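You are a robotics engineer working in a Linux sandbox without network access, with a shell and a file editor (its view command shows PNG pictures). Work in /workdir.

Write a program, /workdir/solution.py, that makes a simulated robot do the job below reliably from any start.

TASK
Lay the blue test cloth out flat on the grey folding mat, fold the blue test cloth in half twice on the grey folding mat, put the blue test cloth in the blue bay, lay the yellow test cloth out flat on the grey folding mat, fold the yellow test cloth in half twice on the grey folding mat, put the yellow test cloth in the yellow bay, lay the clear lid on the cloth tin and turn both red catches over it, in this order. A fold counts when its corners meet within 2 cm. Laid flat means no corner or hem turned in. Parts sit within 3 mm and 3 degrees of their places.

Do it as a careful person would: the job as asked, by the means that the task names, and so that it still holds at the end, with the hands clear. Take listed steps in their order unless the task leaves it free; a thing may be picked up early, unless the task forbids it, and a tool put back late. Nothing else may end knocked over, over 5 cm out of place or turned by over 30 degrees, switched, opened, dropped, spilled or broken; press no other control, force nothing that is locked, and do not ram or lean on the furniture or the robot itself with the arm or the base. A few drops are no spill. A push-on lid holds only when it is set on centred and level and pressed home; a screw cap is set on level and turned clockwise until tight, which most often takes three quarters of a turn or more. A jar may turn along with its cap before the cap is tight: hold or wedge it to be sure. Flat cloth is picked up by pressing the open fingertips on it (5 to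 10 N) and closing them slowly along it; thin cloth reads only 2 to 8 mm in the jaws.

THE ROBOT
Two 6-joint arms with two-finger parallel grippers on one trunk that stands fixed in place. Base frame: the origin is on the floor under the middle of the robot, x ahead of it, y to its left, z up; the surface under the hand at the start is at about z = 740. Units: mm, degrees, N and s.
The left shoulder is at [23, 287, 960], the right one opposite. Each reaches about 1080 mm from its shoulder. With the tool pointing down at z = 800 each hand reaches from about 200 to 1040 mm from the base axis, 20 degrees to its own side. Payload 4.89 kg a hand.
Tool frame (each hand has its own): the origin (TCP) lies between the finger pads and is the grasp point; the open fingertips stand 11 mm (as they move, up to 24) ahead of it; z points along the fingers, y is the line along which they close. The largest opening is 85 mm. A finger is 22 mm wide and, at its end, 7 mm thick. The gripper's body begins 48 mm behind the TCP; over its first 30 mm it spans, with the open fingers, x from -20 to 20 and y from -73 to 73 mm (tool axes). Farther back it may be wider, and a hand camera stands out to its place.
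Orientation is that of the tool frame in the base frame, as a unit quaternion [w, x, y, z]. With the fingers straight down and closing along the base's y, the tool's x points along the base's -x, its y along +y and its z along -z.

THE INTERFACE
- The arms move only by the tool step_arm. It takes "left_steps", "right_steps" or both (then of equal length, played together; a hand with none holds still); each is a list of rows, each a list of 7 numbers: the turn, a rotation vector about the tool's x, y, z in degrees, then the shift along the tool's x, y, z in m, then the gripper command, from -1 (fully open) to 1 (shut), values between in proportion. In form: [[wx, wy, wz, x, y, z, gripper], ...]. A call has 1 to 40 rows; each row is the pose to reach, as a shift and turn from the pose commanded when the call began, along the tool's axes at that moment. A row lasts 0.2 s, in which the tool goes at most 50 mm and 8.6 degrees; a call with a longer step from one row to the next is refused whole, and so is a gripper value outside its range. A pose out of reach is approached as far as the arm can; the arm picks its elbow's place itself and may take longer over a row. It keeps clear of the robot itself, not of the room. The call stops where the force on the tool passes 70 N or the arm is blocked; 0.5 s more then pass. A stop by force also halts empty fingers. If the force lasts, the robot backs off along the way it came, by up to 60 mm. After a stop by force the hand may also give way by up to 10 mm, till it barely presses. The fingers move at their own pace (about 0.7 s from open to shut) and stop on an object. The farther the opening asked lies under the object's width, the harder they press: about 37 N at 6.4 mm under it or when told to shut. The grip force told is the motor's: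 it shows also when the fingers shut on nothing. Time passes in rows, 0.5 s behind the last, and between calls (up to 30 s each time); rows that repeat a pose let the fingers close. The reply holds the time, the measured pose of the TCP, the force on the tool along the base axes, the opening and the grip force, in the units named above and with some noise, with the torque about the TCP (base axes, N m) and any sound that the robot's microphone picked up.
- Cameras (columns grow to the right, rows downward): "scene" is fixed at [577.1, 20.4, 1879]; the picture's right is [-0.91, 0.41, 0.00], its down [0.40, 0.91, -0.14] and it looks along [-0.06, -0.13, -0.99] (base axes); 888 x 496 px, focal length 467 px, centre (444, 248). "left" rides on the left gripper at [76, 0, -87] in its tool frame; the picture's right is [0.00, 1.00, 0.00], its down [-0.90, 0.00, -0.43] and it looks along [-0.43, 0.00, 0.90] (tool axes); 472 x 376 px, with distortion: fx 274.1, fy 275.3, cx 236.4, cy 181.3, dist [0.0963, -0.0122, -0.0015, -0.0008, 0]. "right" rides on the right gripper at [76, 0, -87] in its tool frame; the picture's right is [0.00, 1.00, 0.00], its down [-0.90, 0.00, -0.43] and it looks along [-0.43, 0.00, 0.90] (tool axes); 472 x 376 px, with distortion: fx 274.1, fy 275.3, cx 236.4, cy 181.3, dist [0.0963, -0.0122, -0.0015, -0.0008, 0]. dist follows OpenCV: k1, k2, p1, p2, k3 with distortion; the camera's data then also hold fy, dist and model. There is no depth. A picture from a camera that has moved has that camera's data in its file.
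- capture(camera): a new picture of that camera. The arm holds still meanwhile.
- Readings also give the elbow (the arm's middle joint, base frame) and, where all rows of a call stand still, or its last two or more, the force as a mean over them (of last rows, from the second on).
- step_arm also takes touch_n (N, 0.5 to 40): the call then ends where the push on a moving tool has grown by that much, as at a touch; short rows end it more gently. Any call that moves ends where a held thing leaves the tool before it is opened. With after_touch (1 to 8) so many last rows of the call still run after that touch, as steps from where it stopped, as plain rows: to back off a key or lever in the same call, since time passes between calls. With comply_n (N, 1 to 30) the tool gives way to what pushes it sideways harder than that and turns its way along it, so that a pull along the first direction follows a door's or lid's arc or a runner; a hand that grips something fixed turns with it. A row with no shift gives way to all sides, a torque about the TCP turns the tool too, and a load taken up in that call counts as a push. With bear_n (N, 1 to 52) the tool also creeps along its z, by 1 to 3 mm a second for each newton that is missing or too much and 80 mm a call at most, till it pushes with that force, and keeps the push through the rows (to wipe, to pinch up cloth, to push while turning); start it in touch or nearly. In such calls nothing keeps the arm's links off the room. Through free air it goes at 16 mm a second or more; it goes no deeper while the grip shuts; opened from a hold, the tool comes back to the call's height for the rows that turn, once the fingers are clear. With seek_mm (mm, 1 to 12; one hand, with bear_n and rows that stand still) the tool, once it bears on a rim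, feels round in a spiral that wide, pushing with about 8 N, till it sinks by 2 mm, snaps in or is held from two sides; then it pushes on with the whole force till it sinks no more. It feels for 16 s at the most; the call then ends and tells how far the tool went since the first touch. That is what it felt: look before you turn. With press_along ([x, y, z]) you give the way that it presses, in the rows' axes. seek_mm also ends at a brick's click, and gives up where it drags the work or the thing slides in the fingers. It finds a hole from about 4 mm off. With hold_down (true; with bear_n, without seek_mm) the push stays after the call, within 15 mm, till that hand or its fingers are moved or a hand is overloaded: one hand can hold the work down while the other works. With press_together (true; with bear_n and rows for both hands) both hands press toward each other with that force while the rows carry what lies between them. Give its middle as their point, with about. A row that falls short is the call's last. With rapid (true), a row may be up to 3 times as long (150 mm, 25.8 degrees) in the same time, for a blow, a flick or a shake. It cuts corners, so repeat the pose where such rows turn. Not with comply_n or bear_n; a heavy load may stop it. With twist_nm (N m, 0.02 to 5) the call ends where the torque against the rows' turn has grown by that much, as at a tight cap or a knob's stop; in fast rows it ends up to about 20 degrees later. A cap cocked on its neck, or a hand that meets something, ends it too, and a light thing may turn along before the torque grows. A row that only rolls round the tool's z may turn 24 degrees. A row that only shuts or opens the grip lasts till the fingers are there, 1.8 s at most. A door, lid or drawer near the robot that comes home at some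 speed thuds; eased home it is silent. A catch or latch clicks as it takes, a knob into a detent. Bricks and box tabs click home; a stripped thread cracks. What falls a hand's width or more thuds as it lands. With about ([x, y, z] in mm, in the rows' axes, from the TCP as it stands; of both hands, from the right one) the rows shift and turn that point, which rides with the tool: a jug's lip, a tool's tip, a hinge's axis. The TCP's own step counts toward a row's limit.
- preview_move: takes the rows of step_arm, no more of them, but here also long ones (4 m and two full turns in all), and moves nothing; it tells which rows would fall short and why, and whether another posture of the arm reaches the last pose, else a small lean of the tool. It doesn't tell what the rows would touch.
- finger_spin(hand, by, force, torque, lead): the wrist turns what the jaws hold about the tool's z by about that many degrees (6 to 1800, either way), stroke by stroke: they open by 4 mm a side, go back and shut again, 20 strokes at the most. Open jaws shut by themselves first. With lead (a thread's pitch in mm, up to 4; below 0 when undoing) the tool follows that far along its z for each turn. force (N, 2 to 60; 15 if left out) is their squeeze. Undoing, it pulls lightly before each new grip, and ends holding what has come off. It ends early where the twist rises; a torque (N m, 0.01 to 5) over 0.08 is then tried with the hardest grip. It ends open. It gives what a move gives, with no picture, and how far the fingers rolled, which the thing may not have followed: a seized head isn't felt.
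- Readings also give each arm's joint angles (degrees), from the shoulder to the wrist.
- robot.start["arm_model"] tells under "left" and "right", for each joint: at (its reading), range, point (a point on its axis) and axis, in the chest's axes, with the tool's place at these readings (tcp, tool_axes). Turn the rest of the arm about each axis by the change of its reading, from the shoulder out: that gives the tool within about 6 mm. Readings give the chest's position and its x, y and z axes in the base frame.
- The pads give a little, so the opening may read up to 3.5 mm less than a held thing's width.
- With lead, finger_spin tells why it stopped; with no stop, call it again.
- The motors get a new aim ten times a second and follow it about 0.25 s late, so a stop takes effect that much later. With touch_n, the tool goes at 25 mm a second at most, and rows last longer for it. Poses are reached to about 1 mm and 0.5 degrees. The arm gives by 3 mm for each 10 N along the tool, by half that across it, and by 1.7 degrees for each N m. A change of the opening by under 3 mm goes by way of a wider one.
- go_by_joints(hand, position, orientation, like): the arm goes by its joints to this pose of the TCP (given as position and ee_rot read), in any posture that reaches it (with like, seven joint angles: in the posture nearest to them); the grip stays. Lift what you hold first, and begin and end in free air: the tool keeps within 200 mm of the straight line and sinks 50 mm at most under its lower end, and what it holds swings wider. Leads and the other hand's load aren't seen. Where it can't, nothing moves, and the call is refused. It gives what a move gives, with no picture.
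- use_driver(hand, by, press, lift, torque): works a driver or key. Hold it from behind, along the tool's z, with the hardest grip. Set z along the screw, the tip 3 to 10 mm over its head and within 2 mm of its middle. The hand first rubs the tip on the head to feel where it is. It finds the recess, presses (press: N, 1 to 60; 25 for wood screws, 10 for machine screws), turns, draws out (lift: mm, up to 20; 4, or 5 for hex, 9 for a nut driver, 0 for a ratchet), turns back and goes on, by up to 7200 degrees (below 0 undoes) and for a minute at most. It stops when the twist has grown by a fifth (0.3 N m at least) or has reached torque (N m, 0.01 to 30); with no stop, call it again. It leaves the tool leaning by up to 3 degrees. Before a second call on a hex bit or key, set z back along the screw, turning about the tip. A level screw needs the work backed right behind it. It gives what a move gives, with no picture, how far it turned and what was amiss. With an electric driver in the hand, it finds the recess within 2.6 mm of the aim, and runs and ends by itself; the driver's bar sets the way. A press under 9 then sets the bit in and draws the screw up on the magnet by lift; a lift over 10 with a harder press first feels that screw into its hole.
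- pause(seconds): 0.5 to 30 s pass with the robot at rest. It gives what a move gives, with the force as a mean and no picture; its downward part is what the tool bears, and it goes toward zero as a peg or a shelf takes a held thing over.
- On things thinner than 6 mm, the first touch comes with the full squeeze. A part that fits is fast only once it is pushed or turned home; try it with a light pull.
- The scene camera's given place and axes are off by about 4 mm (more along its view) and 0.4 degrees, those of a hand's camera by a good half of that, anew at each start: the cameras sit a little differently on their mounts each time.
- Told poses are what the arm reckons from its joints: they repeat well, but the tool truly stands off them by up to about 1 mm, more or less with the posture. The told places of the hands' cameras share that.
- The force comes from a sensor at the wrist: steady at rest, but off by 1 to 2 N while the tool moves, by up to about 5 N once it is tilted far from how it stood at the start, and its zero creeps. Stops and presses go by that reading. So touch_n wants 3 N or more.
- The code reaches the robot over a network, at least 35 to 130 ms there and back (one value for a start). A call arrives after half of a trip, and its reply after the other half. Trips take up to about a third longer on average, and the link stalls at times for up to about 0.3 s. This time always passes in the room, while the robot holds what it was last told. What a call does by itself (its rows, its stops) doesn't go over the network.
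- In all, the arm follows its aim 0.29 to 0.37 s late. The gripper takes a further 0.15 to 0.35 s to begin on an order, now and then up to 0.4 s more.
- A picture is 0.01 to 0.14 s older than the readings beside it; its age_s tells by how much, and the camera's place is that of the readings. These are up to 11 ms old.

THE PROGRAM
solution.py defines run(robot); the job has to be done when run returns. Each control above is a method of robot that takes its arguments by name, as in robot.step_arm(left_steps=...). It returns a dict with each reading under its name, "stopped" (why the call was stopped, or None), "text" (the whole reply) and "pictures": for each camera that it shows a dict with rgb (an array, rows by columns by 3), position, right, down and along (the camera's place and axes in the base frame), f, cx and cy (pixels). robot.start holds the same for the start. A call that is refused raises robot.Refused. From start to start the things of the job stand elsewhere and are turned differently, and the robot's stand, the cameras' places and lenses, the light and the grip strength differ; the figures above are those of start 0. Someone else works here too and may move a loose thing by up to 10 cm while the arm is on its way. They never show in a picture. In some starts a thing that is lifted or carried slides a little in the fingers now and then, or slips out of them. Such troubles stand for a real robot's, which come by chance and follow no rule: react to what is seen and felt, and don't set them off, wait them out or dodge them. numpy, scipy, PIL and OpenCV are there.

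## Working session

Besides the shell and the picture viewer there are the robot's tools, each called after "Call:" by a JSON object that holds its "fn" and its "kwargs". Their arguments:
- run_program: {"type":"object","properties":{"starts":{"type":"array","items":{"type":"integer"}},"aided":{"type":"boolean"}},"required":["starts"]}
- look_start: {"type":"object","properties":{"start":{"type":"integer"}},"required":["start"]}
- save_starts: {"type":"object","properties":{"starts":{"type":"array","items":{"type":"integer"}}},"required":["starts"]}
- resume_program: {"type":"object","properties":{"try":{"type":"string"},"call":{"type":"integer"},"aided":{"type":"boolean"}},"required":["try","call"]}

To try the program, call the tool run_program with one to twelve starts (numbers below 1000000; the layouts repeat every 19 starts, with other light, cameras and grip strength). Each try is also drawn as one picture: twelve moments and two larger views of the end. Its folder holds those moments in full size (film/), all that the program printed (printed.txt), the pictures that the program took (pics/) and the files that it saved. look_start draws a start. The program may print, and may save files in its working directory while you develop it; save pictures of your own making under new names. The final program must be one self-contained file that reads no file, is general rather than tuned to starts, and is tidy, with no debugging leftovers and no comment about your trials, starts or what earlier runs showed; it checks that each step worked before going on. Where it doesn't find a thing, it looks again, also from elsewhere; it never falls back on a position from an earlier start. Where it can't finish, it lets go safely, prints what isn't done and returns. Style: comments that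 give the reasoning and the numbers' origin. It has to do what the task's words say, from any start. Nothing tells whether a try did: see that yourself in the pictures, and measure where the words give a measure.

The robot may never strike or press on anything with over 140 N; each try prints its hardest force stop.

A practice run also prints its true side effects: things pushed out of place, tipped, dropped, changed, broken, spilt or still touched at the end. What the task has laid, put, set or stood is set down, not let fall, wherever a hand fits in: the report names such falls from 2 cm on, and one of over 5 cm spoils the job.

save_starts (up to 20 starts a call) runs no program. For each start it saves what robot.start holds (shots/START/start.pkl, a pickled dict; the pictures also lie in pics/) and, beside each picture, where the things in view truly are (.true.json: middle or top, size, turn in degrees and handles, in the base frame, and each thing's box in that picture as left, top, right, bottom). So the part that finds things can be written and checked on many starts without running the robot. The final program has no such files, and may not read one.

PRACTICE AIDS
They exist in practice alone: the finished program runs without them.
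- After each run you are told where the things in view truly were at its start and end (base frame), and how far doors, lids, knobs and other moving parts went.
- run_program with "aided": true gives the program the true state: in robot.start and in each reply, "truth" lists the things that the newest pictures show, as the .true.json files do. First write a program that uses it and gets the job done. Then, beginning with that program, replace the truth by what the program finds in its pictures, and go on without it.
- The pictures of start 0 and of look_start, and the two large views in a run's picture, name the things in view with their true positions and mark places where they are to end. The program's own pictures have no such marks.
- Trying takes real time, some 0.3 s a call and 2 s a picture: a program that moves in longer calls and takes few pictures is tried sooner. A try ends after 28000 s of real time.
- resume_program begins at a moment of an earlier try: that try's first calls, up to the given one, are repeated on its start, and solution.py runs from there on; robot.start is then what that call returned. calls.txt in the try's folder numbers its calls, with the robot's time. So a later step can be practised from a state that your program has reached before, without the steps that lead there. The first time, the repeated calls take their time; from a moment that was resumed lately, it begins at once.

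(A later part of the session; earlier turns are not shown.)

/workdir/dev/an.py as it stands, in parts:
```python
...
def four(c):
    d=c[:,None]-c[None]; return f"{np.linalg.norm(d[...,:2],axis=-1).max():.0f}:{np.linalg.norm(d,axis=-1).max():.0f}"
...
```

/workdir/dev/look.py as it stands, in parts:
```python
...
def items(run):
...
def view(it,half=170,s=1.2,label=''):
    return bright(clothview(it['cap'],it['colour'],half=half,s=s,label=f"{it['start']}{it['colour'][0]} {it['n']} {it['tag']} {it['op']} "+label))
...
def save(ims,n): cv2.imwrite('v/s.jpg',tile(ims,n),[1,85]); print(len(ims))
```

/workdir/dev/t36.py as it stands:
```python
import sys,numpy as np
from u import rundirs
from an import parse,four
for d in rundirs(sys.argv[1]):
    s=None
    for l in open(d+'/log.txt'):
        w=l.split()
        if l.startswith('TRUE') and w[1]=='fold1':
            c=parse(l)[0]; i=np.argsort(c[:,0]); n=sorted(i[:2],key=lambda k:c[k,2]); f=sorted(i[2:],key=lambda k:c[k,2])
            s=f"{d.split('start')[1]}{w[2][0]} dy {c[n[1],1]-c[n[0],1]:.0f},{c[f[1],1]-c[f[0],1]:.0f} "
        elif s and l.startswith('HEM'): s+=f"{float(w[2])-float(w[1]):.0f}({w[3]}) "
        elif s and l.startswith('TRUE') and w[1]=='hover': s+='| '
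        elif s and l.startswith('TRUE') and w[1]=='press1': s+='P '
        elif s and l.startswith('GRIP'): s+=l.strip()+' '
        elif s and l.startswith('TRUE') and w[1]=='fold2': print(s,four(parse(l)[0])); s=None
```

Call:
{"fn": "run_program", "kwargs": {"starts": [120,121,122,123,124,125,126,127,128,129,130,131], "aided": true}}

```text
start 120: the program ran to its end; ended at 570 s after 251 calls; force stops 0; side effects: none; picture: runs/063_start120/film.png
truly, at the start (base frame, mm): blue test cloth middle [909.0, 57.0, 754.0], its own corners [[813.0, 61.0, 741.0], [783.0, 14.0, 741.0], [958.0, -65.0, 764.0], [996.0, 132.0, 745.0]], 40% lying open; grey folding mat top [595.0, -82.0, 742.0], turned -90.0 degrees; blue bay top [550.0, -442.0, 744.0], turned -90.0 degrees; yellow test cloth middle [979.0, -189.0, 755.0], its own corners [[943.0, -117.0, 746.0], [900.0, -213.0, 747.0], [989.0, -329.0, 741.0], [1083.0, -160.0, 741.0]], 33% lying open; yellow bay top [730.0, -442.0, 744.0], turned -90.0 degrees; clear tin lid middle [573.0, 175.0, 759.0], turned -19.0 degrees; front turn catch middle [448.0, -438.0, 800.0], turned to -0.0 degrees (shut 0.0, open 90.0); cloth tin middle [640.0, -442.0, 765.0], turned -90.0 degrees; back turn catch middle [832.0, -438.0, 800.0], turned to 0.0 degrees (shut 0.0, open 90.0)
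truly, at the end (base frame, mm): blue test cloth middle [641.0, -104.0, 743.0], its own corners [[778.0, 29.0, 743.0], [503.0, 35.0, 743.0], [504.0, -240.0, 743.0], [764.0, -227.0, 752.0]], 100% lying open; grey folding mat top [595.0, -82.0, 742.0], turned -90.0 degrees; blue bay top [550.0, -442.0, 744.0], turned -90.0 degrees; yellow test cloth middle [979.0, -189.0, 755.0], its own corners [[943.0, -117.0, 746.0], [900.0, -213.0, 747.0], [989.0, -329.0, 741.0], [1083.0, -160.0, 741.0]], 33% lying open; yellow bay top [730.0, -442.0, 744.0], turned -90.0 degrees; clear tin lid middle [598.0, 280.0, 757.0], turned -90.0 degrees
truly, parts that move: front turn catch turns from 0 (shut) to 90 (open) degrees: -0 at the start, -0 to -0 on the way, -0 at the end; back turn catch turns from 0 (shut) to 90 (open) degrees: 0 at the start, 0 to 0 on the way, 0 at the end
EXC ~~^^^^^^^^^^^
  File "solution.py", line 1349, in enough
    if arms.state['time_s'] > LIMIT: raise Trouble('time')
                                     ^^^^^^^^^^^^^^^^^^^^^
<run_path>.Trouble: time

start 121: the program ran to its end; ended at 666 s after 287 calls; force stops 0; side effects: none; picture: runs/063_start121/film.png
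truly, at the start (base frame, mm): blue test cloth middle [849.0, 50.0, 756.0], its own corners [[763.0, 72.0, 741.0], [780.0, 2.0, 741.0], [875.0, -48.0, 741.0], [972.0, 54.0, 747.0]], 31% lying open; grey folding mat top [495.0, -82.0, 742.0], turned -90.0 degrees; blue bay top [450.0, -442.0, 744.0], turned -90.0 degrees; yellow test cloth middle [864.0, -249.0, 758.0], its own corners [[855.0, -185.0, 740.0], [789.0, -264.0, 754.0], [903.0, -365.0, 741.0], [942.0, -220.0, 741.0]], 30% lying open; yellow bay top [630.0, -442.0, 744.0], turned -90.0 degrees; clear tin lid middle [509.0, 184.0, 759.0], turned -165.0 degrees; back turn catch middle [732.0, -438.0, 800.0], turned to 0.0 degrees (shut 0.0, open 90.0); cloth tin middle [540.0, -442.0, 765.0], turned -90.0 degrees; front turn catch middle [348.0, -438.0, 800.0], turned to -0.0 degrees (shut 0.0, open 90.0)
truly, at the end (base frame, mm): blue test cloth middle [433.0, -444.0, 750.0], its own corners [[488.0, -372.0, 751.0], [489.0, -384.0, 763.0], [486.0, -380.0, 761.0], [484.0, -369.0, 751.0]], 25% lying open; grey folding mat top [495.0, -82.0, 742.0], turned -90.0 degrees; blue bay top [450.0, -442.0, 744.0], turned -90.0 degrees; yellow test cloth middle [645.0, -453.0, 748.0], its own corners [[589.0, -396.0, 756.0], [583.0, -396.0, 751.0], [585.0, -376.0, 745.0], [587.0, -375.0, 745.0]], 26% lying open; yellow bay top [630.0, -442.0, 744.0], turned -90.0 degrees; clear tin lid middle [498.0, 283.0, 757.0], turned -90.0 degrees; cloth tin middle [540.0, -442.0, 765.0], turned -90.0 degrees; back turn catch middle [732.0, -438.0, 800.0], turned to 0.0 degrees (shut 0.0, open 90.0); front turn catch middle [348.0, -438.0, 800.0], turned to 0.0 degrees (shut 0.0, open 90.0)
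truly, parts that move: back turn catch turns from 0 (shut) to 90 (open) degrees: 0 at the start, 0 to 0 on the way, 0 at the end; front turn catch turns from 0 (shut) to 90 (open) degrees: -0 at the start, -0 to -0 on the way, 0 at the end

start 122: the program ran to its end; ended at 592 s after 251 calls; force stops 0; side effects: none; picture: runs/063_start122/film.png
truly, at the start (base frame, mm): blue test cloth middle [822.0, 59.0, 754.0], its own corners [[733.0, 81.0, 741.0], [737.0, 17.0, 741.0], [808.0, -43.0, 741.0], [962.0, 77.0, 746.0]], 37% lying open; grey folding mat top [445.0, -82.0, 742.0], turned -90.0 degrees; blue bay top [400.0, -442.0, 744.0], turned -90.0 degrees; yellow test cloth middle [778.0, -223.0, 755.0], its own corners [[753.0, -172.0, 741.0], [705.0, -252.0, 755.0], [823.0, -334.0, 741.0], [899.0, -208.0, 741.0]], 33% lying open; yellow bay top [580.0, -442.0, 744.0], turned -90.0 degrees; clear tin lid middle [424.0, 197.0, 759.0], turned 175.0 degrees; cloth tin middle [490.0, -442.0, 765.0], turned -90.0 degrees; back turn catch middle [682.0, -438.0, 800.0], turned to 0.0 degrees (shut 0.0, open 90.0); front turn catch middle [298.0, -438.0, 800.0], turned to -0.0 degrees (shut 0.0, open 90.0)
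truly, at the end (base frame, mm): blue test cloth middle [396.0, -456.0, 749.0], its own corners [[453.0, -398.0, 749.0], [456.0, -398.0, 745.0], [471.0, -399.0, 747.0], [472.0, -400.0, 747.0]], 26% lying open; grey folding mat top [445.0, -82.0, 742.0], turned -90.0 degrees; blue bay top [400.0, -442.0, 744.0], turned -90.0 degrees; yellow test cloth middle [437.0, -89.0, 746.0], its own corners [[555.0, -31.0, 747.0], [326.0, -20.0, 746.0], [321.0, -19.0, 745.0], [562.0, -34.0, 747.0]], 46% lying open; yellow bay top [580.0, -442.0, 744.0], turned -90.0 degrees; clear tin lid middle [452.0, 284.0, 757.0], turned 90.0 degrees
truly, parts that move: back turn catch turns from 0 (shut) to 90 (open) degrees: 0 at the start, 0 to 0 on the way, 0 at the end; front turn catch turns from 0 (shut) to 90 (open) degrees: -0 at the start, -0 to -0 on the way, 0 at the end
EXC ~~^^^^^^^^^^^
  File "solution.py", line 1349, in enough
    if arms.state['time_s'] > LIMIT: raise Trouble('time')
                                     ^^^^^^^^^^^^^^^^^^^^^
<run_path>.Trouble: time

start 123: the program ran to its end; ended at 582 s after 254 calls; force stops 1, the hardest at 70 N; side effects: none; picture: runs/063_start123/film.png
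truly, at the start (base frame, mm): blue test cloth middle [772.0, -14.0, 756.0], its own corners [[679.0, 9.0, 741.0], [704.0, -58.0, 741.0], [792.0, -111.0, 741.0], [906.0, 26.0, 747.0]], 38% lying open; grey folding mat top [445.0, -132.0, 742.0], turned -90.0 degrees; blue bay top [400.0, -492.0, 744.0], turned -90.0 degrees; yellow test cloth middle [795.0, -276.0, 756.0], its own corners [[775.0, -221.0, 741.0], [724.0, -292.0, 762.0], [822.0, -393.0, 743.0], [876.0, -259.0, 741.0]], 30% lying open; yellow bay top [580.0, -492.0, 744.0], turned -90.0 degrees; clear tin lid middle [555.0, 242.0, 757.0], turned -89.0 degrees; back turn catch middle [682.0, -488.0, 800.0], turned to 0.0 degrees (shut 0.0, open 90.0); cloth tin middle [490.0, -492.0, 765.0], turned -90.0 degrees; front turn catch middle [298.0, -488.0, 800.0], turned to -0.0 degrees (shut 0.0, open 90.0)
truly, at the end (base frame, mm): blue test cloth middle [433.0, -94.0, 746.0], its own corners [[548.0, -23.0, 743.0], [546.0, -30.0, 748.0], [313.0, -36.0, 755.0], [315.0, -33.0, 743.0]], 44% lying open; grey folding mat top [445.0, -132.0, 742.0], turned -90.0 degrees; blue bay top [400.0, -492.0, 744.0], turned -90.0 degrees; yellow test cloth middle [795.0, -276.0, 756.0], its own corners [[775.0, -221.0, 741.0], [724.0, -292.0, 762.0], [822.0, -393.0, 743.0], [876.0, -259.0, 741.0]], 30% lying open; yellow bay top [580.0, -492.0, 744.0], turned -90.0 degrees; clear tin lid middle [555.0, 242.0, 757.0], turned -89.0 degrees
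truly, parts that move: back turn catch turns from 0 (shut) to 90 (open) degrees: 0 at the start, 0 to 0 on the way, 0 at the end; front turn catch turns from 0 (shut) to 90 (open) degrees: -0 at the start, -0 to -0 on the way, -0 at the end
EXC ~~^^^^^^^^^^^
  File "solution.py", line 1349, in enough
    if arms.state['time_s'] > LIMIT: raise Trouble('time')
                                     ^^^^^^^^^^^^^^^^^^^^^
<run_path>.Trouble: time

start 124: the program ran to its end; ended at 583 s after 261 calls; force stops 0; side effects: none; picture: runs/063_start124/film.png
truly, at the start (base frame, mm): blue test cloth middle [809.0, 7.0, 754.0], its own corners [[713.0, 11.0, 741.0], [683.0, -36.0, 741.0], [858.0, -115.0, 764.0], [896.0, 82.0, 745.0]], 40% lying open; grey folding mat top [495.0, -132.0, 742.0], turned -90.0 degrees; blue bay top [450.0, -492.0, 744.0], turned -90.0 degrees; yellow test cloth middle [851.0, -303.0, 755.0], its own corners [[837.0, -253.0, 740.0], [784.0, -328.0, 752.0], [892.0, -421.0, 741.0], [931.0, -278.0, 741.0]], 28% lying open; yellow bay top [630.0, -492.0, 744.0], turned -90.0 degrees; clear tin lid middle [507.0, 126.0, 759.0], turned -166.0 degrees; cloth tin middle [540.0, -492.0, 765.0], turned -90.0 degrees; back turn catch middle [732.0, -488.0, 800.0], turned to 0.0 degrees (shut 0.0, open 90.0); front turn catch middle [348.0, -488.0, 800.0], turned to -0.0 degrees (shut 0.0, open 90.0)
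truly, at the end (base frame, mm): blue test cloth middle [430.0, -477.0, 753.0], its own corners [[484.0, -410.0, 745.0], [490.0, -410.0, 747.0], [481.0, -404.0, 756.0], [479.0, -409.0, 765.0]], 24% lying open; grey folding mat top [495.0, -132.0, 742.0], turned -90.0 degrees; blue bay top [450.0, -492.0, 744.0], turned -90.0 degrees; yellow test cloth middle [496.0, -104.0, 744.0], its own corners [[360.0, 32.0, 743.0], [367.0, -237.0, 743.0], [625.0, -212.0, 744.0], [623.0, 30.0, 743.0]], 95% lying open; yellow bay top [630.0, -492.0, 744.0], turned -90.0 degrees; clear tin lid middle [500.0, 233.0, 757.0], turned -90.0 degrees
truly, parts that move: back turn catch turns from 0 (shut) to 90 (open) degrees: 0 at the start, 0 to 0 on the way, 0 at the end; front turn catch turns from 0 (shut) to 90 (open) degrees: -0 at the start, -0 to -0 on the way, -0 at the end
EXC ~~^^^^^^^^^^^
  File "solution.py", line 1349, in enough
    if arms.state['time_s'] > LIMIT: raise Trouble('time')
                                     ^^^^^^^^^^^^^^^^^^^^^
<run_path>.Trouble: time

start 125: the program ran to its end; ended at 582 s after 257 calls; force stops 0; side effects: none; picture: runs/063_start125/film.png
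truly, at the start (base frame, mm): blue test cloth middle [909.0, 57.0, 754.0], its own corners [[813.0, 61.0, 741.0], [783.0, 14.0, 741.0], [958.0, -65.0, 764.0], [996.0, 132.0, 745.0]], 40% lying open; grey folding mat top [595.0, -82.0, 742.0], turned -90.0 degrees; blue bay top [550.0, -442.0, 744.0], turned -90.0 degrees; yellow test cloth middle [959.0, -198.0, 755.0], its own corners [[952.0, -151.0, 741.0], [881.0, -191.0, 759.0], [962.0, -324.0, 741.0], [1038.0, -199.0, 741.0]], 27% lying open; yellow bay top [730.0, -442.0, 744.0], turned -90.0 degrees; clear tin lid middle [708.0, 286.0, 757.0], turned 98.0 degrees; front turn catch middle [448.0, -438.0, 800.0], turned to -0.0 degrees (shut 0.0, open 90.0); cloth tin middle [640.0, -442.0, 765.0], turned -90.0 degrees
truly, at the end (base frame, mm): blue test cloth middle [645.0, -106.0, 743.0], its own corners [[512.0, -244.0, 743.0], [508.0, 30.0, 753.0], [783.0, 31.0, 749.0], [783.0, -233.0, 743.0]], 99% lying open; grey folding mat top [595.0, -82.0, 742.0], turned -90.0 degrees; blue bay top [550.0, -442.0, 744.0], turned -90.0 degrees; yellow test cloth middle [959.0, -198.0, 755.0], its own corners [[952.0, -151.0, 741.0], [881.0, -191.0, 759.0], [962.0, -324.0, 741.0], [1038.0, -199.0, 741.0]], 27% lying open; yellow bay top [730.0, -442.0, 744.0], turned -90.0 degrees; clear tin lid middle [708.0, 286.0, 757.0], turned 98.0 degrees
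truly, parts that move: front turn catch turns from 0 (shut) to 90 (open) degrees: -0 at the start, -0 to -0 on the way, -0 at the end; back turn catch turns from 0 (shut) to 90 (open) degrees: 0 at the start, 0 to 0 on the way, 0 at the end
EXC ~~^^^^^^^^^^^
  File "solution.py", line 1349, in enough
    if arms.state['time_s'] > LIMIT: raise Trouble('time')
                                     ^^^^^^^^^^^^^^^^^^^^^
<run_path>.Trouble: time

start 126: the program ran to its end; ended at 574 s after 249 calls; force stops 0; side effects: none; picture: runs/063_start126/film.png
truly, at the start (base frame, mm): blue test cloth middle [847.0, -9.0, 757.0], its own corners [[756.0, -13.0, 741.0], [760.0, -91.0, 741.0], [868.0, -118.0, 743.0], [964.0, 81.0, 743.0]], 40% lying open; grey folding mat top [495.0, -182.0, 742.0], turned -90.0 degrees; blue bay top [450.0, -542.0, 744.0], turned -90.0 degrees; yellow test cloth middle [796.0, -295.0, 756.0], its own corners [[789.0, -234.0, 740.0], [718.0, -294.0, 756.0], [820.0, -417.0, 741.0], [882.0, -293.0, 741.0]], 28% lying open; yellow bay top [630.0, -542.0, 744.0], turned -90.0 degrees; clear tin lid middle [527.0, 79.0, 759.0], turned 161.0 degrees; front turn catch middle [348.0, -538.0, 800.0], turned to -0.0 degrees (shut 0.0, open 90.0); cloth tin middle [540.0, -542.0, 765.0], turned -90.0 degrees; back turn catch middle [732.0, -538.0, 800.0], turned to 0.0 degrees (shut 0.0, open 90.0)
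truly, at the end (base frame, mm): blue test cloth middle [440.0, -546.0, 749.0], its own corners [[503.0, -493.0, 754.0], [503.0, -497.0, 754.0], [498.0, -474.0, 759.0], [497.0, -473.0, 749.0]], 27% lying open; grey folding mat top [495.0, -182.0, 742.0], turned -90.0 degrees; blue bay top [450.0, -542.0, 744.0], turned -90.0 degrees; yellow test cloth middle [430.0, -139.0, 748.0], its own corners [[592.0, -83.0, 743.0], [360.0, 12.0, 743.0], [340.0, -226.0, 744.0], [462.0, -255.0, 743.0]], 72% lying open; yellow bay top [630.0, -542.0, 744.0], turned -90.0 degrees; clear tin lid middle [501.0, 184.0, 757.0], turned 90.0 degrees
truly, parts that move: front turn catch turns from 0 (shut) to 90 (open) degrees: -0 at the start, -0 to -0 on the way, 0 at the end; back turn catch turns from 0 (shut) to 90 (open) degrees: 0 at the start, 0 to 0 on the way, 0 at the end
EXC ~~^^^^^^^^^^^
  File "solution.py", line 1349, in enough
    if arms.state['time_s'] > LIMIT: raise Trouble('time')
                                     ^^^^^^^^^^^^^^^^^^^^^
<run_path>.Trouble: time

start 127: the program ran to its end; ended at 594 s after 257 calls; force stops 0; side effects: none; picture: runs/063_start127/film.png
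truly, at the start (base frame, mm): blue test cloth middle [887.0, 69.0, 755.0], its own corners [[797.0, 79.0, 741.0], [808.0, -7.0, 741.0], [912.0, -24.0, 741.0], [1024.0, 121.0, 742.0]], 36% lying open; grey folding mat top [545.0, -82.0, 742.0], turned -90.0 degrees; blue bay top [500.0, -442.0, 744.0], turned -90.0 degrees; yellow test cloth middle [919.0, -206.0, 761.0], its own corners [[910.0, -151.0, 754.0], [866.0, -250.0, 741.0], [972.0, -317.0, 741.0], [994.0, -158.0, 741.0]], 25% lying open; yellow bay top [680.0, -442.0, 744.0], turned -90.0 degrees; clear tin lid middle [562.0, 241.0, 758.0], turned 90.0 degrees; back turn catch middle [782.0, -438.0, 800.0], turned to 0.0 degrees (shut 0.0, open 90.0); cloth tin middle [590.0, -442.0, 765.0], turned -90.0 degrees; front turn catch middle [398.0, -438.0, 800.0], turned to -0.0 degrees (shut 0.0, open 90.0)
truly, at the end (base frame, mm): blue test cloth middle [488.0, -463.0, 753.0], its own corners [[568.0, -418.0, 749.0], [556.0, -412.0, 745.0], [561.0, -425.0, 752.0], [568.0, -438.0, 748.0]], 23% lying open; grey folding mat top [545.0, -82.0, 742.0], turned -90.0 degrees; blue bay top [500.0, -442.0, 744.0], turned -90.0 degrees; yellow test cloth middle [919.0, -206.0, 761.0], its own corners [[910.0, -151.0, 754.0], [866.0, -250.0, 741.0], [972.0, -317.0, 741.0], [994.0, -158.0, 741.0]], 25% lying open; yellow bay top [680.0, -442.0, 744.0], turned -90.0 degrees; clear tin lid middle [551.0, 286.0, 757.0], turned 90.0 degrees; cloth tin middle [590.0, -442.0, 765.0], turned -90.0 degrees; front turn catch middle [398.0, -438.0, 800.0], turned to 0.0 degrees (shut 0.0, open 90.0); back turn catch middle [782.0, -438.0, 800.0], turned to 0.0 degrees (shut 0.0, open 90.0)
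truly, parts that move: back turn catch turns from 0 (shut) to 90 (open) degrees: 0 at the start, 0 to 0 on the way, 0 at the end; front turn catch turns from 0 (shut) to 90 (open) degrees: -0 at the start, -0 to -0 on the way, 0 at the end
EXC     ~~~~~~^^^
  File "solution.py", line 1349, in enough
    if arms.state['time_s'] > LIMIT: raise Trouble('time')
                                     ^^^^^^^^^^^^^^^^^^^^^
<run_path>.Trouble: time

start 128: the program ran to its end; ended at 622 s after 266 calls; force stops 0; side effects: none; picture: runs/063_start128/film.png
truly, at the start (base frame, mm): blue test cloth middle [809.0, 57.0, 754.0], its own corners [[713.0, 61.0, 741.0], [683.0, 14.0, 741.0], [858.0, -65.0, 764.0], [896.0, 132.0, 745.0]], 40% lying open; grey folding mat top [495.0, -82.0, 742.0], turned -90.0 degrees; blue bay top [450.0, -442.0, 744.0], turned -90.0 degrees; yellow test cloth middle [839.0, -201.0, 754.0], its own corners [[796.0, -133.0, 753.0], [770.0, -227.0, 748.0], [889.0, -316.0, 742.0], [905.0, -158.0, 741.0]], 32% lying open; yellow bay top [630.0, -442.0, 744.0], turned -90.0 degrees; clear tin lid middle [683.0, 293.0, 757.0], turned 90.0 degrees; front turn catch middle [348.0, -438.0, 800.0], turned to -0.0 degrees (shut 0.0, open 90.0); cloth tin middle [540.0, -442.0, 765.0], turned -90.0 degrees; back turn catch middle [732.0, -438.0, 800.0], turned to 0.0 degrees (shut 0.0, open 90.0)
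truly, at the end (base frame, mm): blue test cloth middle [443.0, -441.0, 749.0], its own corners [[484.0, -359.0, 746.0], [503.0, -387.0, 759.0], [513.0, -382.0, 746.0], [512.0, -379.0, 745.0]], 27% lying open; grey folding mat top [495.0, -82.0, 742.0], turned -90.0 degrees; blue bay top [450.0, -442.0, 744.0], turned -90.0 degrees; yellow test cloth middle [632.0, -445.0, 748.0], its own corners [[564.0, -378.0, 748.0], [561.0, -396.0, 749.0], [569.0, -394.0, 757.0], [565.0, -375.0, 745.0]], 27% lying open; yellow bay top [630.0, -442.0, 744.0], turned -90.0 degrees; clear tin lid middle [683.0, 293.0, 757.0], turned 90.0 degrees; cloth tin middle [540.0, -442.0, 765.0], turned -90.0 degrees; back turn catch middle [732.0, -438.0, 800.0], turned to 0.0 degrees (shut 0.0, open 90.0); front turn catch middle [348.0, -438.0, 800.0], turned to 0.0 degrees (shut 0.0, open 90.0)
truly, parts that move: front turn catch turns from 0 (shut) to 90 (open) degrees: -0 at the start, -0 to -0 on the way, 0 at the end; back turn catch turns from 0 (shut) to 90 (open) degrees: 0 at the start, 0 to 0 on the way, 0 at the end

start 129: the program ran to its end; ended at 611 s after 256 calls; force stops 0; side effects: none; picture: runs/063_start129/film.png
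truly, at the start (base frame, mm): blue test cloth middle [859.0, 57.0, 754.0], its own corners [[763.0, 61.0, 741.0], [733.0, 14.0, 741.0], [908.0, -65.0, 764.0], [946.0, 132.0, 745.0]], 40% lying open; grey folding mat top [545.0, -82.0, 742.0], turned -90.0 degrees; blue bay top [500.0, -442.0, 744.0], turned -90.0 degrees; yellow test cloth middle [898.0, -245.0, 754.0], its own corners [[877.0, -188.0, 740.0], [816.0, -260.0, 754.0], [954.0, -347.0, 741.0], [977.0, -232.0, 741.0]], 28% lying open; yellow bay top [680.0, -442.0, 744.0], turned -90.0 degrees; clear tin lid middle [650.0, 274.0, 757.0], turned -84.0 degrees; front turn catch middle [398.0, -438.0, 800.0], turned to -0.0 degrees (shut 0.0, open 90.0); cloth tin middle [590.0, -442.0, 765.0], turned -90.0 degrees; back turn catch middle [782.0, -438.0, 800.0], turned to 0.0 degrees (shut 0.0, open 90.0)
truly, at the end (base frame, mm): blue test cloth middle [583.0, -89.0, 743.0], its own corners [[452.0, -224.0, 752.0], [448.0, 42.0, 755.0], [718.0, 48.0, 743.0], [719.0, -209.0, 743.0]], 99% lying open; grey folding mat top [545.0, -82.0, 742.0], turned -90.0 degrees; blue bay top [500.0, -442.0, 744.0], turned -90.0 degrees; yellow test cloth middle [898.0, -245.0, 754.0], its own corners [[877.0, -188.0, 740.0], [816.0, -260.0, 754.0], [954.0, -347.0, 741.0], [977.0, -232.0, 741.0]], 28% lying open; yellow bay top [680.0, -442.0, 744.0], turned -90.0 degrees; clear tin lid middle [650.0, 274.0, 757.0], turned -84.0 degrees
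truly, parts that move: front turn catch turns from 0 (shut) to 90 (open) degrees: -0 at the start, -0 to -0 on the way, -0 at the end; back turn catch turns from 0 (shut) to 90 (open) degrees: 0 at the start, 0 to 0 on the way, 0 at the end
EXC ~~^^^^^^^^^^^
  File "solution.py", line 1349, in enough
    if arms.state['time_s'] > LIMIT: raise Trouble('time')
                                     ^^^^^^^^^^^^^^^^^^^^^
<run_path>.Trouble: time

start 130: the program ran to its end; ended at 606 s after 256 calls; force stops 0; side effects: none; picture: runs/063_start130/film.png
truly, at the start (base frame, mm): blue test cloth middle [759.0, 31.0, 755.0], its own corners [[669.0, 40.0, 741.0], [680.0, -30.0, 741.0], [808.0, -88.0, 745.0], [884.0, 72.0, 747.0]], 35% lying open; grey folding mat top [445.0, -82.0, 742.0], turned -90.0 degrees; blue bay top [400.0, -442.0, 744.0], turned -90.0 degrees; yellow test cloth middle [781.0, -218.0, 757.0], its own corners [[761.0, -163.0, 741.0], [714.0, -238.0, 765.0], [809.0, -343.0, 741.0], [861.0, -201.0, 741.0]], 28% lying open; yellow bay top [580.0, -442.0, 744.0], turned -90.0 degrees; clear tin lid middle [545.0, 304.0, 757.0], turned -93.0 degrees; cloth tin middle [490.0, -442.0, 765.0], turned -90.0 degrees; back turn catch middle [682.0, -438.0, 800.0], turned to 0.0 degrees (shut 0.0, open 90.0); front turn catch middle [298.0, -438.0, 800.0], turned to -0.0 degrees (shut 0.0, open 90.0)
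truly, at the end (base frame, mm): blue test cloth middle [399.0, -445.0, 747.0], its own corners [[465.0, -384.0, 745.0], [469.0, -386.0, 745.0], [468.0, -388.0, 752.0], [464.0, -379.0, 745.0]], 27% lying open; grey folding mat top [445.0, -82.0, 742.0], turned -90.0 degrees; blue bay top [400.0, -442.0, 744.0], turned -90.0 degrees; yellow test cloth middle [781.0, -218.0, 757.0], its own corners [[761.0, -163.0, 741.0], [714.0, -238.0, 765.0], [809.0, -343.0, 741.0], [861.0, -201.0, 741.0]], 28% lying open; yellow bay top [580.0, -442.0, 744.0], turned -90.0 degrees; clear tin lid middle [545.0, 304.0, 757.0], turned -93.0 degrees; cloth tin middle [490.0, -442.0, 765.0], turned -90.0 degrees; front turn catch middle [298.0, -438.0, 800.0], turned to 0.0 degrees (shut 0.0, open 90.0); back turn catch middle [682.0, -438.0, 800.0], turned to 0.0 degrees (shut 0.0, open 90.0)
truly, parts that move: back turn catch turns from 0 (shut) to 90 (open) degrees: 0 at the start, 0 to 0 on the way, 0 at the end; front turn catch turns from 0 (shut) to 90 (open) degrees: -0 at the start, -0 to -0 on the way, 0 at the end
EXC     ~~~~~~^^^
  File "solution.py", line 1349, in enough
    if arms.state['time_s'] > LIMIT: raise Trouble('time')
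                                     ^^^^^^^^^^^^^^^^^^^^^
<run_path>.Trouble: time

start 131: the program ran to its end; ended at 577 s after 248 calls; force stops 0; side effects: none; picture: runs/063_start131/film.png
truly, at the start (base frame, mm): blue test cloth middle [872.0, 40.0, 755.0], its own corners [[788.0, 50.0, 741.0], [806.0, -23.0, 741.0], [888.0, -62.0, 741.0], [997.0, 105.0, 745.0]], 37% lying open; grey folding mat top [545.0, -82.0, 742.0], turned -90.0 degrees; blue bay top [500.0, -442.0, 744.0], turned -90.0 degrees; yellow test cloth middle [903.0, -193.0, 758.0], its own corners [[889.0, -152.0, 741.0], [843.0, -231.0, 741.0], [958.0, -303.0, 741.0], [982.0, -144.0, 741.0]], 27% lying open; yellow bay top [680.0, -442.0, 744.0], turned -90.0 degrees; clear tin lid middle [507.0, 201.0, 759.0], turned 179.0 degrees; cloth tin middle [590.0, -442.0, 765.0], turned -90.0 degrees; back turn catch middle [782.0, -438.0, 800.0], turned to 0.0 degrees (shut 0.0, open 90.0); front turn catch middle [398.0, -438.0, 800.0], turned to -0.0 degrees (shut 0.0, open 90.0)
truly, at the end (base frame, mm): blue test cloth middle [567.0, -77.0, 744.0], its own corners [[702.0, -210.0, 747.0], [460.0, -183.0, 744.0], [434.0, 58.0, 745.0], [688.0, 27.0, 743.0]], 95% lying open; grey folding mat top [545.0, -82.0, 742.0], turned -90.0 degrees; blue bay top [500.0, -442.0, 744.0], turned -90.0 degrees; yellow test cloth middle [903.0, -193.0, 758.0], its own corners [[889.0, -152.0, 741.0], [843.0, -231.0, 741.0], [958.0, -303.0, 741.0], [982.0, -144.0, 741.0]], 27% lying open; yellow bay top [680.0, -442.0, 744.0], turned -90.0 degrees; clear tin lid middle [551.0, 285.0, 757.0], turned -90.0 degrees
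truly, parts that move: back turn catch turns from 0 (shut) to 90 (open) degrees: 0 at the start, 0 to 0 on the way, 0 at the end; front turn catch turns from 0 (shut) to 90 (open) degrees: -0 at the start, -0 to -0 on the way, -0 at the end
EXC ~~^^^^^^^^^^^
  File "solution.py", line 1349, in enough
    if arms.state['time_s'] > LIMIT: raise Trouble('time')
                                     ^^^^^^^^^^^^^^^^^^^^^
<run_path>.Trouble: time
```

```bash
cd /workdir/dev; python3 an.py 063 land lean high flip; python3 t36.py 063
```

```text
120b f>55 B>99 ~100 i99 q>98 ~98 i98 q>96 ~98 q>100 ~99 i100 q>97 ~100 i100 q>95 ~99 i100 q>!91 ~91 q>88 q>92 ~99 i99 q>94 ~100 i99 q>96 ~99 i100 <run_path>.Trouble: time t=570
121b f>52 B>71 B>96 ~98 i99 q>F100 ~100 i100 q>F98 ~100 i100 | z6 F1 6:6/4:4 b0 w0 F2 9:14 bay 16:20 5.5 25 75 1
121y f>43 B>83 h>93 ~98 i100 | z9 F1 2:6/2:2 b-0 !F2 240:240 REDO
121y B>94 ~98 i99 | z11 F1 4:7/4:12 b-0 w17 F2 31:33 bay 21:24 5.5 25 120 1 t=666
122b f>57 B>(slip)!54 n>39 f>(slip)33 f>32 f>43 B>80 h>95 ~92 q>96 ~95 q>99 ~100 i100 | z13 F1 1:1/4:4 b0 w43 F2 15:15 bay 19:19 4 25 75 0
122y f>45 B>86 q>93 (slip)~97 i98 | z1 F1 3:3/5:5 b-0 F2 241:241 REDO<run_path>.Trouble: time t=592
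123b f>34 B>49 B>!47 n>78 B>95 ~96 q>98 ~100 i100 | z15 F1 3:9/1:4 b0 F2 247:247 REDO
123b B>90 ~93 q>95 ~98 i97 q>F(stop)93 ~95 i99 q>F100 ~100 i100 q>F98 ~100 i100 | z18 F1 0:7/2:5 b0 F2 235:236 REDO<run_path>.Trouble: time t=582
124b f>40 B>86 q>92 ~97 i100 q>F100 i100 | z9 F1 2:2/4:6 b-0 F2 260:260 REDO
124b B>73 h>92 ~94 q>94 ~97 i99 | z13 F1 1:1/4:16 b0 w66 F2 39:39 bay 11:21 4 25 75 1
124y f>41 B>52 h>84 h>92 ~95 i95 <run_path>.Trouble: time t=583
125b f>38 B>83 B>90 ~94 q>93 ~100 i100 | z17 F1 3:3/4:17 b-0 F2 245:246 REDO
125b B>57 B>95 ~96 q>98 ~100 i100 | z9 F1 1:6/5:5 b-6 (slip)!F2 247:247 REDO
125b B>76 h>96 ~100 i97 q>F98 ~99 i99 <run_path>.Trouble: time t=582
126b f>43 B>82 h>95 ~100 i100 | z8 F1 5:12/1:4 b-0 F2 233:233 REDO
126b B>72 h>94 ~98 i100 q>96 ~100 i100 q>98 ~100 i99 | z10 F1 12:16/8:8 b-0 w11 F2 11:17 bay 25:25 4 14 75 0
126y f>38 B>#75 B>!72 n>72 <run_path>.Trouble: time t=574
127b f>49 B>68 h>93 ~98 i96 q>97 ~100 i100 q>98 ~99 i100 q>98 ~100 i100 q>96 ~100 i100 | z2 F1 4:4/9:9 b-1 F2 240:240 REDO
127b B>92 ~98 i99 | z13 F1 12:15/2:6 b0 w25 F2 20:26 !bay 29:29 4 14 120 1<run_path>.Trouble: time t=594
128b f>52 B>81 B>96 ~99 i99 q>F98 ~97 i100 | z5 F1 6:6/2:8 b-0 w36 F2 35:35 bay 37:37 5.5 25 75 1
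128y f>45 B>82 h>93 ~99 i99 | z1 F1 5:5/1:1 b0 F2 246:246 REDO
128y B>70 h>100 ~99 i100 | z9 F1 4:9/2:7 b-3 w23 F2 11:13 #bay 21:23 4 25 75 1 t=622
129b f>62 B>(slip)!61 n>81 B>96 ~99 i100 q>F98 ~96 i100 q>F100 ~100 i94 q>F98 ~100 i100 | z15 F1 3:5/1:2 b-0 F2 244:244 REDO
129b B>!41 n>42 f>43 B>#48 n>85 q>95 ~99 i99 q>92 ~98 i99 <run_path>.Trouble: time t=611
130b f>44 B>89 ~98 i97 q>F100 i100 | z11 F1 6:6/2:3 b-0 F2 242:242 REDO
130b B>58 B>!57 n>58 f>28 B>(slip)!26 n>64 B>87 q>98 ~99 i100 q>F98 ~95 q>98 ~98 i100 | z18 F1 9:17/1:3 b0 w33 (reach)F2 11:11 bay 10:12 5.5 25 120 1<run_path>.Trouble: time t=606
131b f>63 B>#86 q>88 q>98 ~100 i100 (slip)!
131b ~94 q>97 ~100 i99 q>F93 ~91 q>93 ~94 q>89 ~91 q>93 ~95 q>94 ~96 q>91 ~94 q>94 (slip)~93 q>#91 ~95 q>91 ~95 <run_path>.Trouble: time t=577
121b dy 2,4 20(1) -20(0) | 14(14) 13(17) GRIP 1.6 3.1  9:14
121y dy -1,0 20(12) 20(9) | 15(13) 9(10) GRIP 0.8 2.9  240:240
121y dy 2,-3 19(11) 18(17) | 16(26) 14(13) GRIP 1.6 2.4  31:33
122b dy -1,-3 18(9) 16(1) | 10(19) 9(12) GRIP 1.6 2.4  15:15
122y dy 0,1 17(20) 16(3) | 16(17) 5(20) GRIP 1.9 1.9  241:241
123b dy 1,-1 -20(0) 20(5) | 10(19) 10(13) GRIP 2.0 2.3  247:247
123b dy 0,-1 -21(0) 2(5) | 5(22) 15(11) GRIP 1.7 2.3  235:236
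124b dy -1,-4 16(21) 16(5) | 2(8) 12(8) 6(13) 2(12) 6(8) 4(6) GRIP 1.9 1.9  260:260
124b dy 1,-3 19(17) 18(10) | 15(51) 14(25) GRIP 1.7 3.1  39:39
125b dy 0,-4 20(6) 20(10) | 14(16) 14(21) GRIP 1.5 1.5  245:246
125b dy 0,4 19(2) 18(2) | 11(19) 22(5) 14(33) 16(5) 16(18) 10(7) GRIP 1.9 0.0  247:247
126b dy 5,-1 16(20) 16(14) | 7(6) 10(19) GRIP 1.6 2.0  233:233
126b dy -10,7 17(9) 18(16) | 8(9) 9(16) GRIP 1.6 2.8  11:17
127b dy 2,-5 16(15) 11(3) | 15(13) 10(11) 14(11) 14(25) GRIP 1.6 2.0  240:240
127b dy -3,0 4(13) 4(14) | 13(19) 14(17) GRIP 1.6 3.2  20:26
128b dy 3,-2 16(3) 18(1) | 6(12) 10(24) 12(11) 10(19) GRIP 1.6 2.4  35:35
128y dy -5,-1 16(10) 17(8) | 14(42) 16(17) GRIP 1.9 1.9  246:246
128y dy 2,-2 18(13) 18(11) | 12(14) 8(15) 16(16) 19(10) GRIP 1.6 2.9  11:13
129b dy 3,-1 18(11) 19(4) | 12(8) 7(8) GRIP 1.2 2.0  244:244
130b dy 6,2 20(4) 20(10) | 9(11) 12(8) GRIP 1.6 2.3  242:242
130b dy -5,-1 20(14) 20(8) | 18(11) 14(12) GRIP 1.6 2.7  11:11
```

```bash
cd /workdir/dev; ls -lt *.py | awk '{print $8,$9}' | tr '\n' ';'; echo; grep -n "def fold" *.py; awk '/def fold_again/,/def stow/' p4_old.py | head -90
```

```text
03:32 f2.py;03:22 h3.py;03:22 p4_cloth.py;03:20 t36.py;03:05 ed.py;03:02 an.py;03:02 ed1.py;03:02 p4_055.py;03:00 t35.py;02:51 h2.py;02:47 t34.py;02:46 t33.py;02:45 t32.py;02:44 t31.py;02:28 d1.py;02:28 h1.py;01:53 p4_054.py;01:18 t24.py;00:33 d0.py;00:33 p3_bench.py;00:33 p4_053.py;00:31 t30.py;00:30 t29.py;00:30 t28.py;00:27 t27.py;00:12 t26.py;00:11 t23.py;00:11 t25.py;23:32 f1.py;22:19 p3_050.py;22:19 p4_050.py;21:59 g4.py;21:55 t22.py;21:53 t21.py;21:52 t20.py;21:19 p4_old.py;21:11 g2.py;21:11 t19.py;21:06 g1.py;20:28 t18.py;20:26 t17.py;20:25 t16.py;19:52 t15.py;19:45 t14.py;19:43 t13.py;19:43 look.py;19:02 t12.py;19:02 p2_see.py;18:57 t9.py;18:56 t11.py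;18:54 t10.py;18:48 y2.py;18:38 p1_base.py;18:36 t8.py;18:24 t7.py;18:14 t6.py;18:14 x10.py;18:10 t5.py;18:10 u.py;18:06 y1.py;18:03 t4.py;17:56 two.py;17:56 e13.py;17:56 x13.py;17:51 e15.py;17:31 e14.py;17:15 e12.py;17:09 e11.py;16:27 raw.py;15:58 e10.py;15:44 t3.py;15:33 e9.py;15:33 x9.py;15:33 z_log.py;15:16 allv.py;14:22 seq2.py;13:58 t2.py;13:58 e8.py;13:58 x8.py;13:56 g3.py;13:54 after.py;13:54 peek.py;13:29 e7.py;13:29 x6.py;13:28 g.py;13:27 seq.py;13:15 t1.py;13:15 e6.py;13:12 col.py;13:08 heaps.py;12:54 e5.py;12:53 allcaps.py;12:51 e4.py;12:51 x_common.py;12:44 e3.py;12:37 e2.py;12:37 base0.py;12:36 show.py;12:33 e1.py;
e11.py:1:def fold2T(s, o, colour, wide=45, force=6):
p4_050.py:290:    def fold_once(self, flat):
p4_050.py:314:    def fold_again(self, strip):
p4_053.py:304:    def fold_once(self, flat):
p4_053.py:350:    def fold_again(self, strip):
p4_054.py:343:    def fold_once(self, flat):
p4_054.py:430:    def fold_again(self, strip):
p4_055.py:343:    def fold_once(self, flat):
p4_055.py:430:    def fold_again(self, strip):
p4_cloth.py:390:    def fold_once(self, flat):
p4_cloth.py:476:    def fold_again(self, strip):
p4_old.py:289:    def fold_once(self, flat):
p4_old.py:320:    def fold_again(self, strip):
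x10.py:173:    def fold1(s, o, colour, spin=45, wide=45, inset=12, force=6, shift=6, **kw):
x10.py:182:    def fold2(s, o, colour, kind='P', wide=45, depth=39, force=6, step=4.5):
x13.py:1:def fold1X(s, o, colour, wide=45, inset=12, force=6):
x13.py:9:def fold2H(s, o, colour, depth=38, tilt=52, high=15, peak=70, inset=9, roll=0, extra=0):
x13.py:24:def fold2S(s, o, colour, depth=38, tilt=52, high=15, peak=75, inset=52, extra=3, h='right'):
x8.py:119:    def fold(s, bites, goals, tilt=25, high=20, peak=75, lead=None, **kw):
x9.py:72:    def fold1(s, o, colour, spin=45, depth=28, stride=12, **kw):
    def fold_again(self, strip):
        """Carry the near end of the doubled cloth over to the far end."""
        arms = self.arms
        quad = strip.quad()
        across = unit(quad[0] - quad[1] + quad[3] - quad[2])
        along = -left_of(across)
        rim = quad[1] + OPT['inset2'] * unit(quad[0] - quad[1])
        grip = plough(rim, along, OPT['step2']).facing(90)
        end = quad[2] + OPT['inset2'] * unit(quad[3] - quad[2]) - along * (BITE - OPT['extra'])

        def pose(share, z, tilt, gap=0, step=22, onward=0):
            return tips(at(grip.end + share * (end - grip.end) + onward * along, MAT_Z + z), down(grip.yaw, -along * tilt), gap, step)

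        tilt = OPT['tilt2']
        while tilt > 20 and arms.strain("right", [pose(0.5, 75, 30), pose(1, 15, tilt), pose(1, 39, tilt - 10, 20, onward=42)]) > 0:
            tilt -= 4
        held = self.take({"right": grip}, OPT['force2'])
        arms.move({"right": [pose(0.2, 52, 0.2 * tilt), pose(0.5, 75, 0.6 * tilt), (), ()]})
        behind = self.is_left_behind(np.array([quad[1] + a * along + b * across for a in range(15, 41, 5) for b in range(5, 41, 5)]))
        tell(self.colour, 'held2'); dbg('TILT', tilt)
        if not held or behind or arms.gap("right") > 7:
            arms.move({"right": [pose(0.2, 52, 0.2 * tilt), pose(-0.05, 12, 0)]})
            self.release(["right"], -along)
            return False
        arms.move({"right": [pose(0.8, 49, 0.95 * tilt), pose(1, 15, tilt, step=12), (),
                             pose(1, 24, tilt, 20, onward=-5), (), (), pose(1, 39, tilt - 10, 20, 12, 42), pose(1, 90, 0.3 * tilt, 20, 40, 60)]})
        return True

    def stow(self, packet, bay):
```

```bash
cd /workdir/dev; cat look.py u.py | head -80; ls /workdir/runs | awk -F_ '{print $1}' | uniq -c | tr '\n' ';'
```

```text
# usage: look.py RUN tagregex [half] [s] [cols] : the capture just before each TRUE line that matches
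from u import *
from an import parse
import sys,re,os
def bright(im):
    im=im.astype(np.float32); return np.clip(255*(im/np.percentile(im,98))**0.8*0.85,0,255).astype(np.uint8).copy()
def items(run):
    for d in rundirs(run):
        cs={c['n']:c for c in caps(d)}; n=None; choice=''
        for l in open(d+'/log.txt'):
            m=re.match(r'\[(\d+) .*capture',l)
            if m: n=int(m.group(1))
            if l.startswith('CHOICE'): choice=l
            if l.startswith('TRUE') and n in cs:
                w=l.split(); c,op=parse(l)
                yield dict(start=d.split('start')[1],n=n,tag=w[1],colour=w[2],c=c,op=op,cap=cs[n],choice=choice,dir=d)
def view(it,half=170,s=1.2,label=''):
    return bright(clothview(it['cap'],it['colour'],half=half,s=s,label=f"{it['start']}{it['colour'][0]} {it['n']} {it['tag']} {it['op']} "+label))
def rawview(it): 
    im=bright(it['cap']['pic']['rgb'][:,:,::-1]); cv2.putText(im,f"{it['start']}{it['colour'][0]} {it['n']} {it['tag']}",(4,14),0,.5,(0,0,255),1)
    for k,p in enumerate(project(it['cap']['pic'],it['c'])): cv2.circle(im,tuple(map(int,p)),2,(0,0,255),-1); cv2.putText(im,str(k),tuple(map(int,p)),0,.4,(255,255,255))
    return im
def save(ims,n): cv2.imwrite('v/s.jpg',tile(ims,n),[1,85]); print(len(ims))
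import cv2,numpy as np,pickle,json
def project(p,P):
    P=np.asarray(P,float); d=P-np.asarray(p['position'])
    z=d@np.asarray(p['along']); x=d@np.asarray(p['right'])/z; y=d@np.asarray(p['down'])/z
    if 'dist' in p:
        k1,k2,p1,p2,k3=p['dist']; r2=np.minimum(x*x+y*y,3); g=1+k1*r2+k2*r2*r2+k3*r2**3
        x,y=x*g+2*p1*x*y+p2*(r2+2*x*x),y*g+p1*(r2+2*y*y)+2*p2*x*y
    u=p['cx']+p['f']*x; v=p['cy']+p.get('fy',p['f'])*y
    return np.stack([np.where(z>0,u,-1e4),np.where(z>0,v,-1e4)],-1)
def ortho(p,x0,x1,y0,y1,z,s=1.0,grid=0):
    xs=np.arange(x1,x0,-s); ys=np.arange(y1,y0,-s)
    X,Y=np.meshgrid(xs,ys,indexing='ij')
    uv=project(p,np.stack([X,Y,np.full_like(X,z,dtype=float)],-1)).astype(np.float32)
    im=cv2.remap(np.ascontiguousarray(p['rgb'][:,:,::-1]),uv[...,0],uv[...,1],cv2.INTER_CUBIC)
    if grid:
        for x in range(int(np.ceil(x0/grid))*grid,int(x1),grid):
            r=int((x1-x)/s); cv2.line(im,(0,r),(12,r),(0,0,255)); cv2.putText(im,str(x),(14,r+4),0,.4,(0,255,255))
            for y in range(int(np.ceil(y0/grid))*grid,int(y1),grid):
                c=int((y1-y)/s); cv2.circle(im,(c,r),1,(0,0,255),-1)
        for y in range(int(np.ceil(y0/grid))*grid,int(y1),grid):
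            c=int((y1-y)/s); cv2.line(im,(c,0),(c,12),(0,0,255)); cv2.putText(im,str(y),(c-12,24),0,.4,(0,255,255))
    return im
def loadpic(path):
    p=json.load(open(path[:-4]+'.json')); p['rgb']=cv2.imread(path)[:,:,::-1].copy(); return p
def tile(ims,n):
    h=max(i.shape[0] for i in ims); w=max(i.shape[1] for i in ims)
    ims=[cv2.copyMakeBorder(i,0,h-i.shape[0],0,w-i.shape[1],0) for i in ims]
    while len(ims)%n: ims.append(ims[0]*0)
    return np.vstack([np.hstack(ims[j:j+n]) for j in range(0,len(ims),n)])
import glob
def caps(d):
    out=[]
    with open(d+'/caps.pkl','rb') as f:
        while True:
            try: c=pickle.load(f)
            except EOFError: break
            c['pic']['rgb']=cv2.imdecode(c['pic']['png'],1); out.append(c)
    return out
def rundirs(pat): return sorted(glob.glob(f"/workdir/runs/{pat}"+("" if "start" in pat else "*")),key=lambda s:(s.split('/')[-1][:3],int(s.split('start')[-1].split('_')[0])))
def clothview(c,name=None,half=190,s=1.3,label='',z=745):
    ts=[t for n,t in c['truth'].items() if 'test cloth' in n and (name is None or name in n)]
    if not ts: return np.zeros((10,10,3),np.uint8)
    t=min(ts,key=lambda t:t['centre'][0])
    x,y,_=t['centre']
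    im=ortho(c['pic'],x-half,x+half,y-half,y+half,z,s)
    for k,o in enumerate(t['own_corners']):
        q=(int((y+half-o[1])/s),int((x+half-o[0])/s)); cv2.circle(im,q,2,(0,0,255),-1); cv2.putText(im,f'{k}:{int(o[2]-742)}',q,0,.4,(255,255,255))
    cv2.putText(im,label,(4,14),0,.5,(0,0,255),1)
    return im
      1 002;      4 003;      8 004;      1 005;      6 006;     10 007;     12 008;     12 009;      1 010;      1 011;      1 012;      1 013;      1 014;      1 015;      1 016;      1 017;      1 018;      1 019;      1 020;      1 021;      1 022;      1 023;      1 024;      1 025;      1 026;      1 027;      1 028;      1 029;      1 030;      1 031;      1 032;      1 033;      1 034;      3 035;      6 036;      6 037;      4 038;      4 039;     12 040;     12 041;      1 042;      1 043;      1 044;      1 045;      1 046;      1 047;      1 048;      1 049;     12 050;      1 051;     12 052;     12 053;     12 054;     12 055;      1 056;      1 057;      1 058;      1 059;      1 060;      1 061;      1 062;     12 063;
```

```bash
cd /workdir/dev; cat > t37.py <<'EOF'
from look import *
from an import four, pairs
import sys
tags=sys.argv[2].split(','); starts=sys.argv[3].split(',')
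half=int(sys.argv[5]); s=float(sys.argv[6])
ims=[view(it,half,s,four(it['c']) if it['tag']=='fold2' else '') for it in items(sys.argv[1]) if it['tag'] in tags and (it['start'] in starts or it['start']+it['colour'][0] in starts or starts==['all']) and (it['tag']!='fold2' or np.ptp(it['c'][:,0])<150)]
save(ims,int(sys.argv[4]))
EOF
python3 t37.py 063 fold2 all 5 100 0.65; python3 t24.py 063 | grep -v hang
```

```text
9
121b  F1 n(6,2,0) f(0,4,0) -> n(6,1,0) f(-2,5,-1)
       fold2  (0,5,4)        (-4,-2,2)      (2,0,15)       (2,-4,14)     
       bay    (1,4,9)        (-3,7,9)       (2,-8,21)      (-1,-4,19)    
121y  F1 n(-4,2,6) f(-3,-3,11) -> n(0,1,8) f(-8,-1,9)
       fold2  (-10,-2,10)    (-10,-12,10)   (2,16,1)       (19,-2,9)     
       bay    (-3,-10,9)     (3,-10,14)     (-1,10,3)      (1,11,3)      
122b  F1 n(1,-1,0) f(-3,-3,1) -> n(-2,-1,-1) f(-6,-4,1)
       fold2  (-5,-5,1)      (2,1,2)        (6,5,2)        (-3,-0,5)     
       bay    (-7,1,3)       (8,-0,5)       (9,-1,5)       (-10,1,7)     
124b  F1 n(1,1,0) f(-3,-3,15) -> n(6,2,0) f(-5,-4,12)
       fold2  (4,-8,1)       (-0,-21,1)     (-0,18,1)      (-4,10,17)    
       bay    (6,-2,5)       (0,-2,3)       (-2,4,14)      (-4,-1,23)    
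126b  F1 n(7,-10,10) f(4,7,1) -> n(9,-11,11) f(4,8,1)
       fold2  (0,7,1)        (-3,-4,1)      (-2,-3,13)     (4,-1,15)     
       bay    (-2,10,17)     (-3,11,7)      (3,-13,12)     (3,-9,12)     
127b  F1 n(12,-3,9) f(-2,0,6) -> n(12,-4,10) f(-5,0,6)
       fold2  (-1,6,15)      (-12,2,1)      (7,-6,10)      (5,-2,20)     
       bay    (5,5,7)        (-7,11,3)      (5,-15,6)      (-2,-2,10)    
128b  F1 n(5,3,1) f(-1,-2,8) -> n(10,5,-2) f(-3,-4,8)
       fold2  (9,0,1)        (-24,-4,4)     (9,8,1)        (5,-4,8)      
       bay    (9,-2,3)       (-19,18,4)     (10,-5,4)      (0,-10,17)    
128y  F1 n(4,2,8) f(-1,-2,7) -> n(5,2,6) f(-4,-3,6)
       fold2  (-3,-2,5)      (-1,-3,10)     (-3,5,4)       (7,1,1)       
       bay    (-4,-10,7)     (4,-8,15)      (-1,8,6)       (0,11,3)      
130b  F1 n(7,-5,15) f(1,-1,3) -> n(10,-6,15) f(-3,-1,3)
       fold2  (0,-1,1)       (-4,-4,0)      (4,4,1)        (0,0,7)       
       bay    (-2,0,3)       (-2,5,3)       (2,-2,3)       (2,-4,10)     
```

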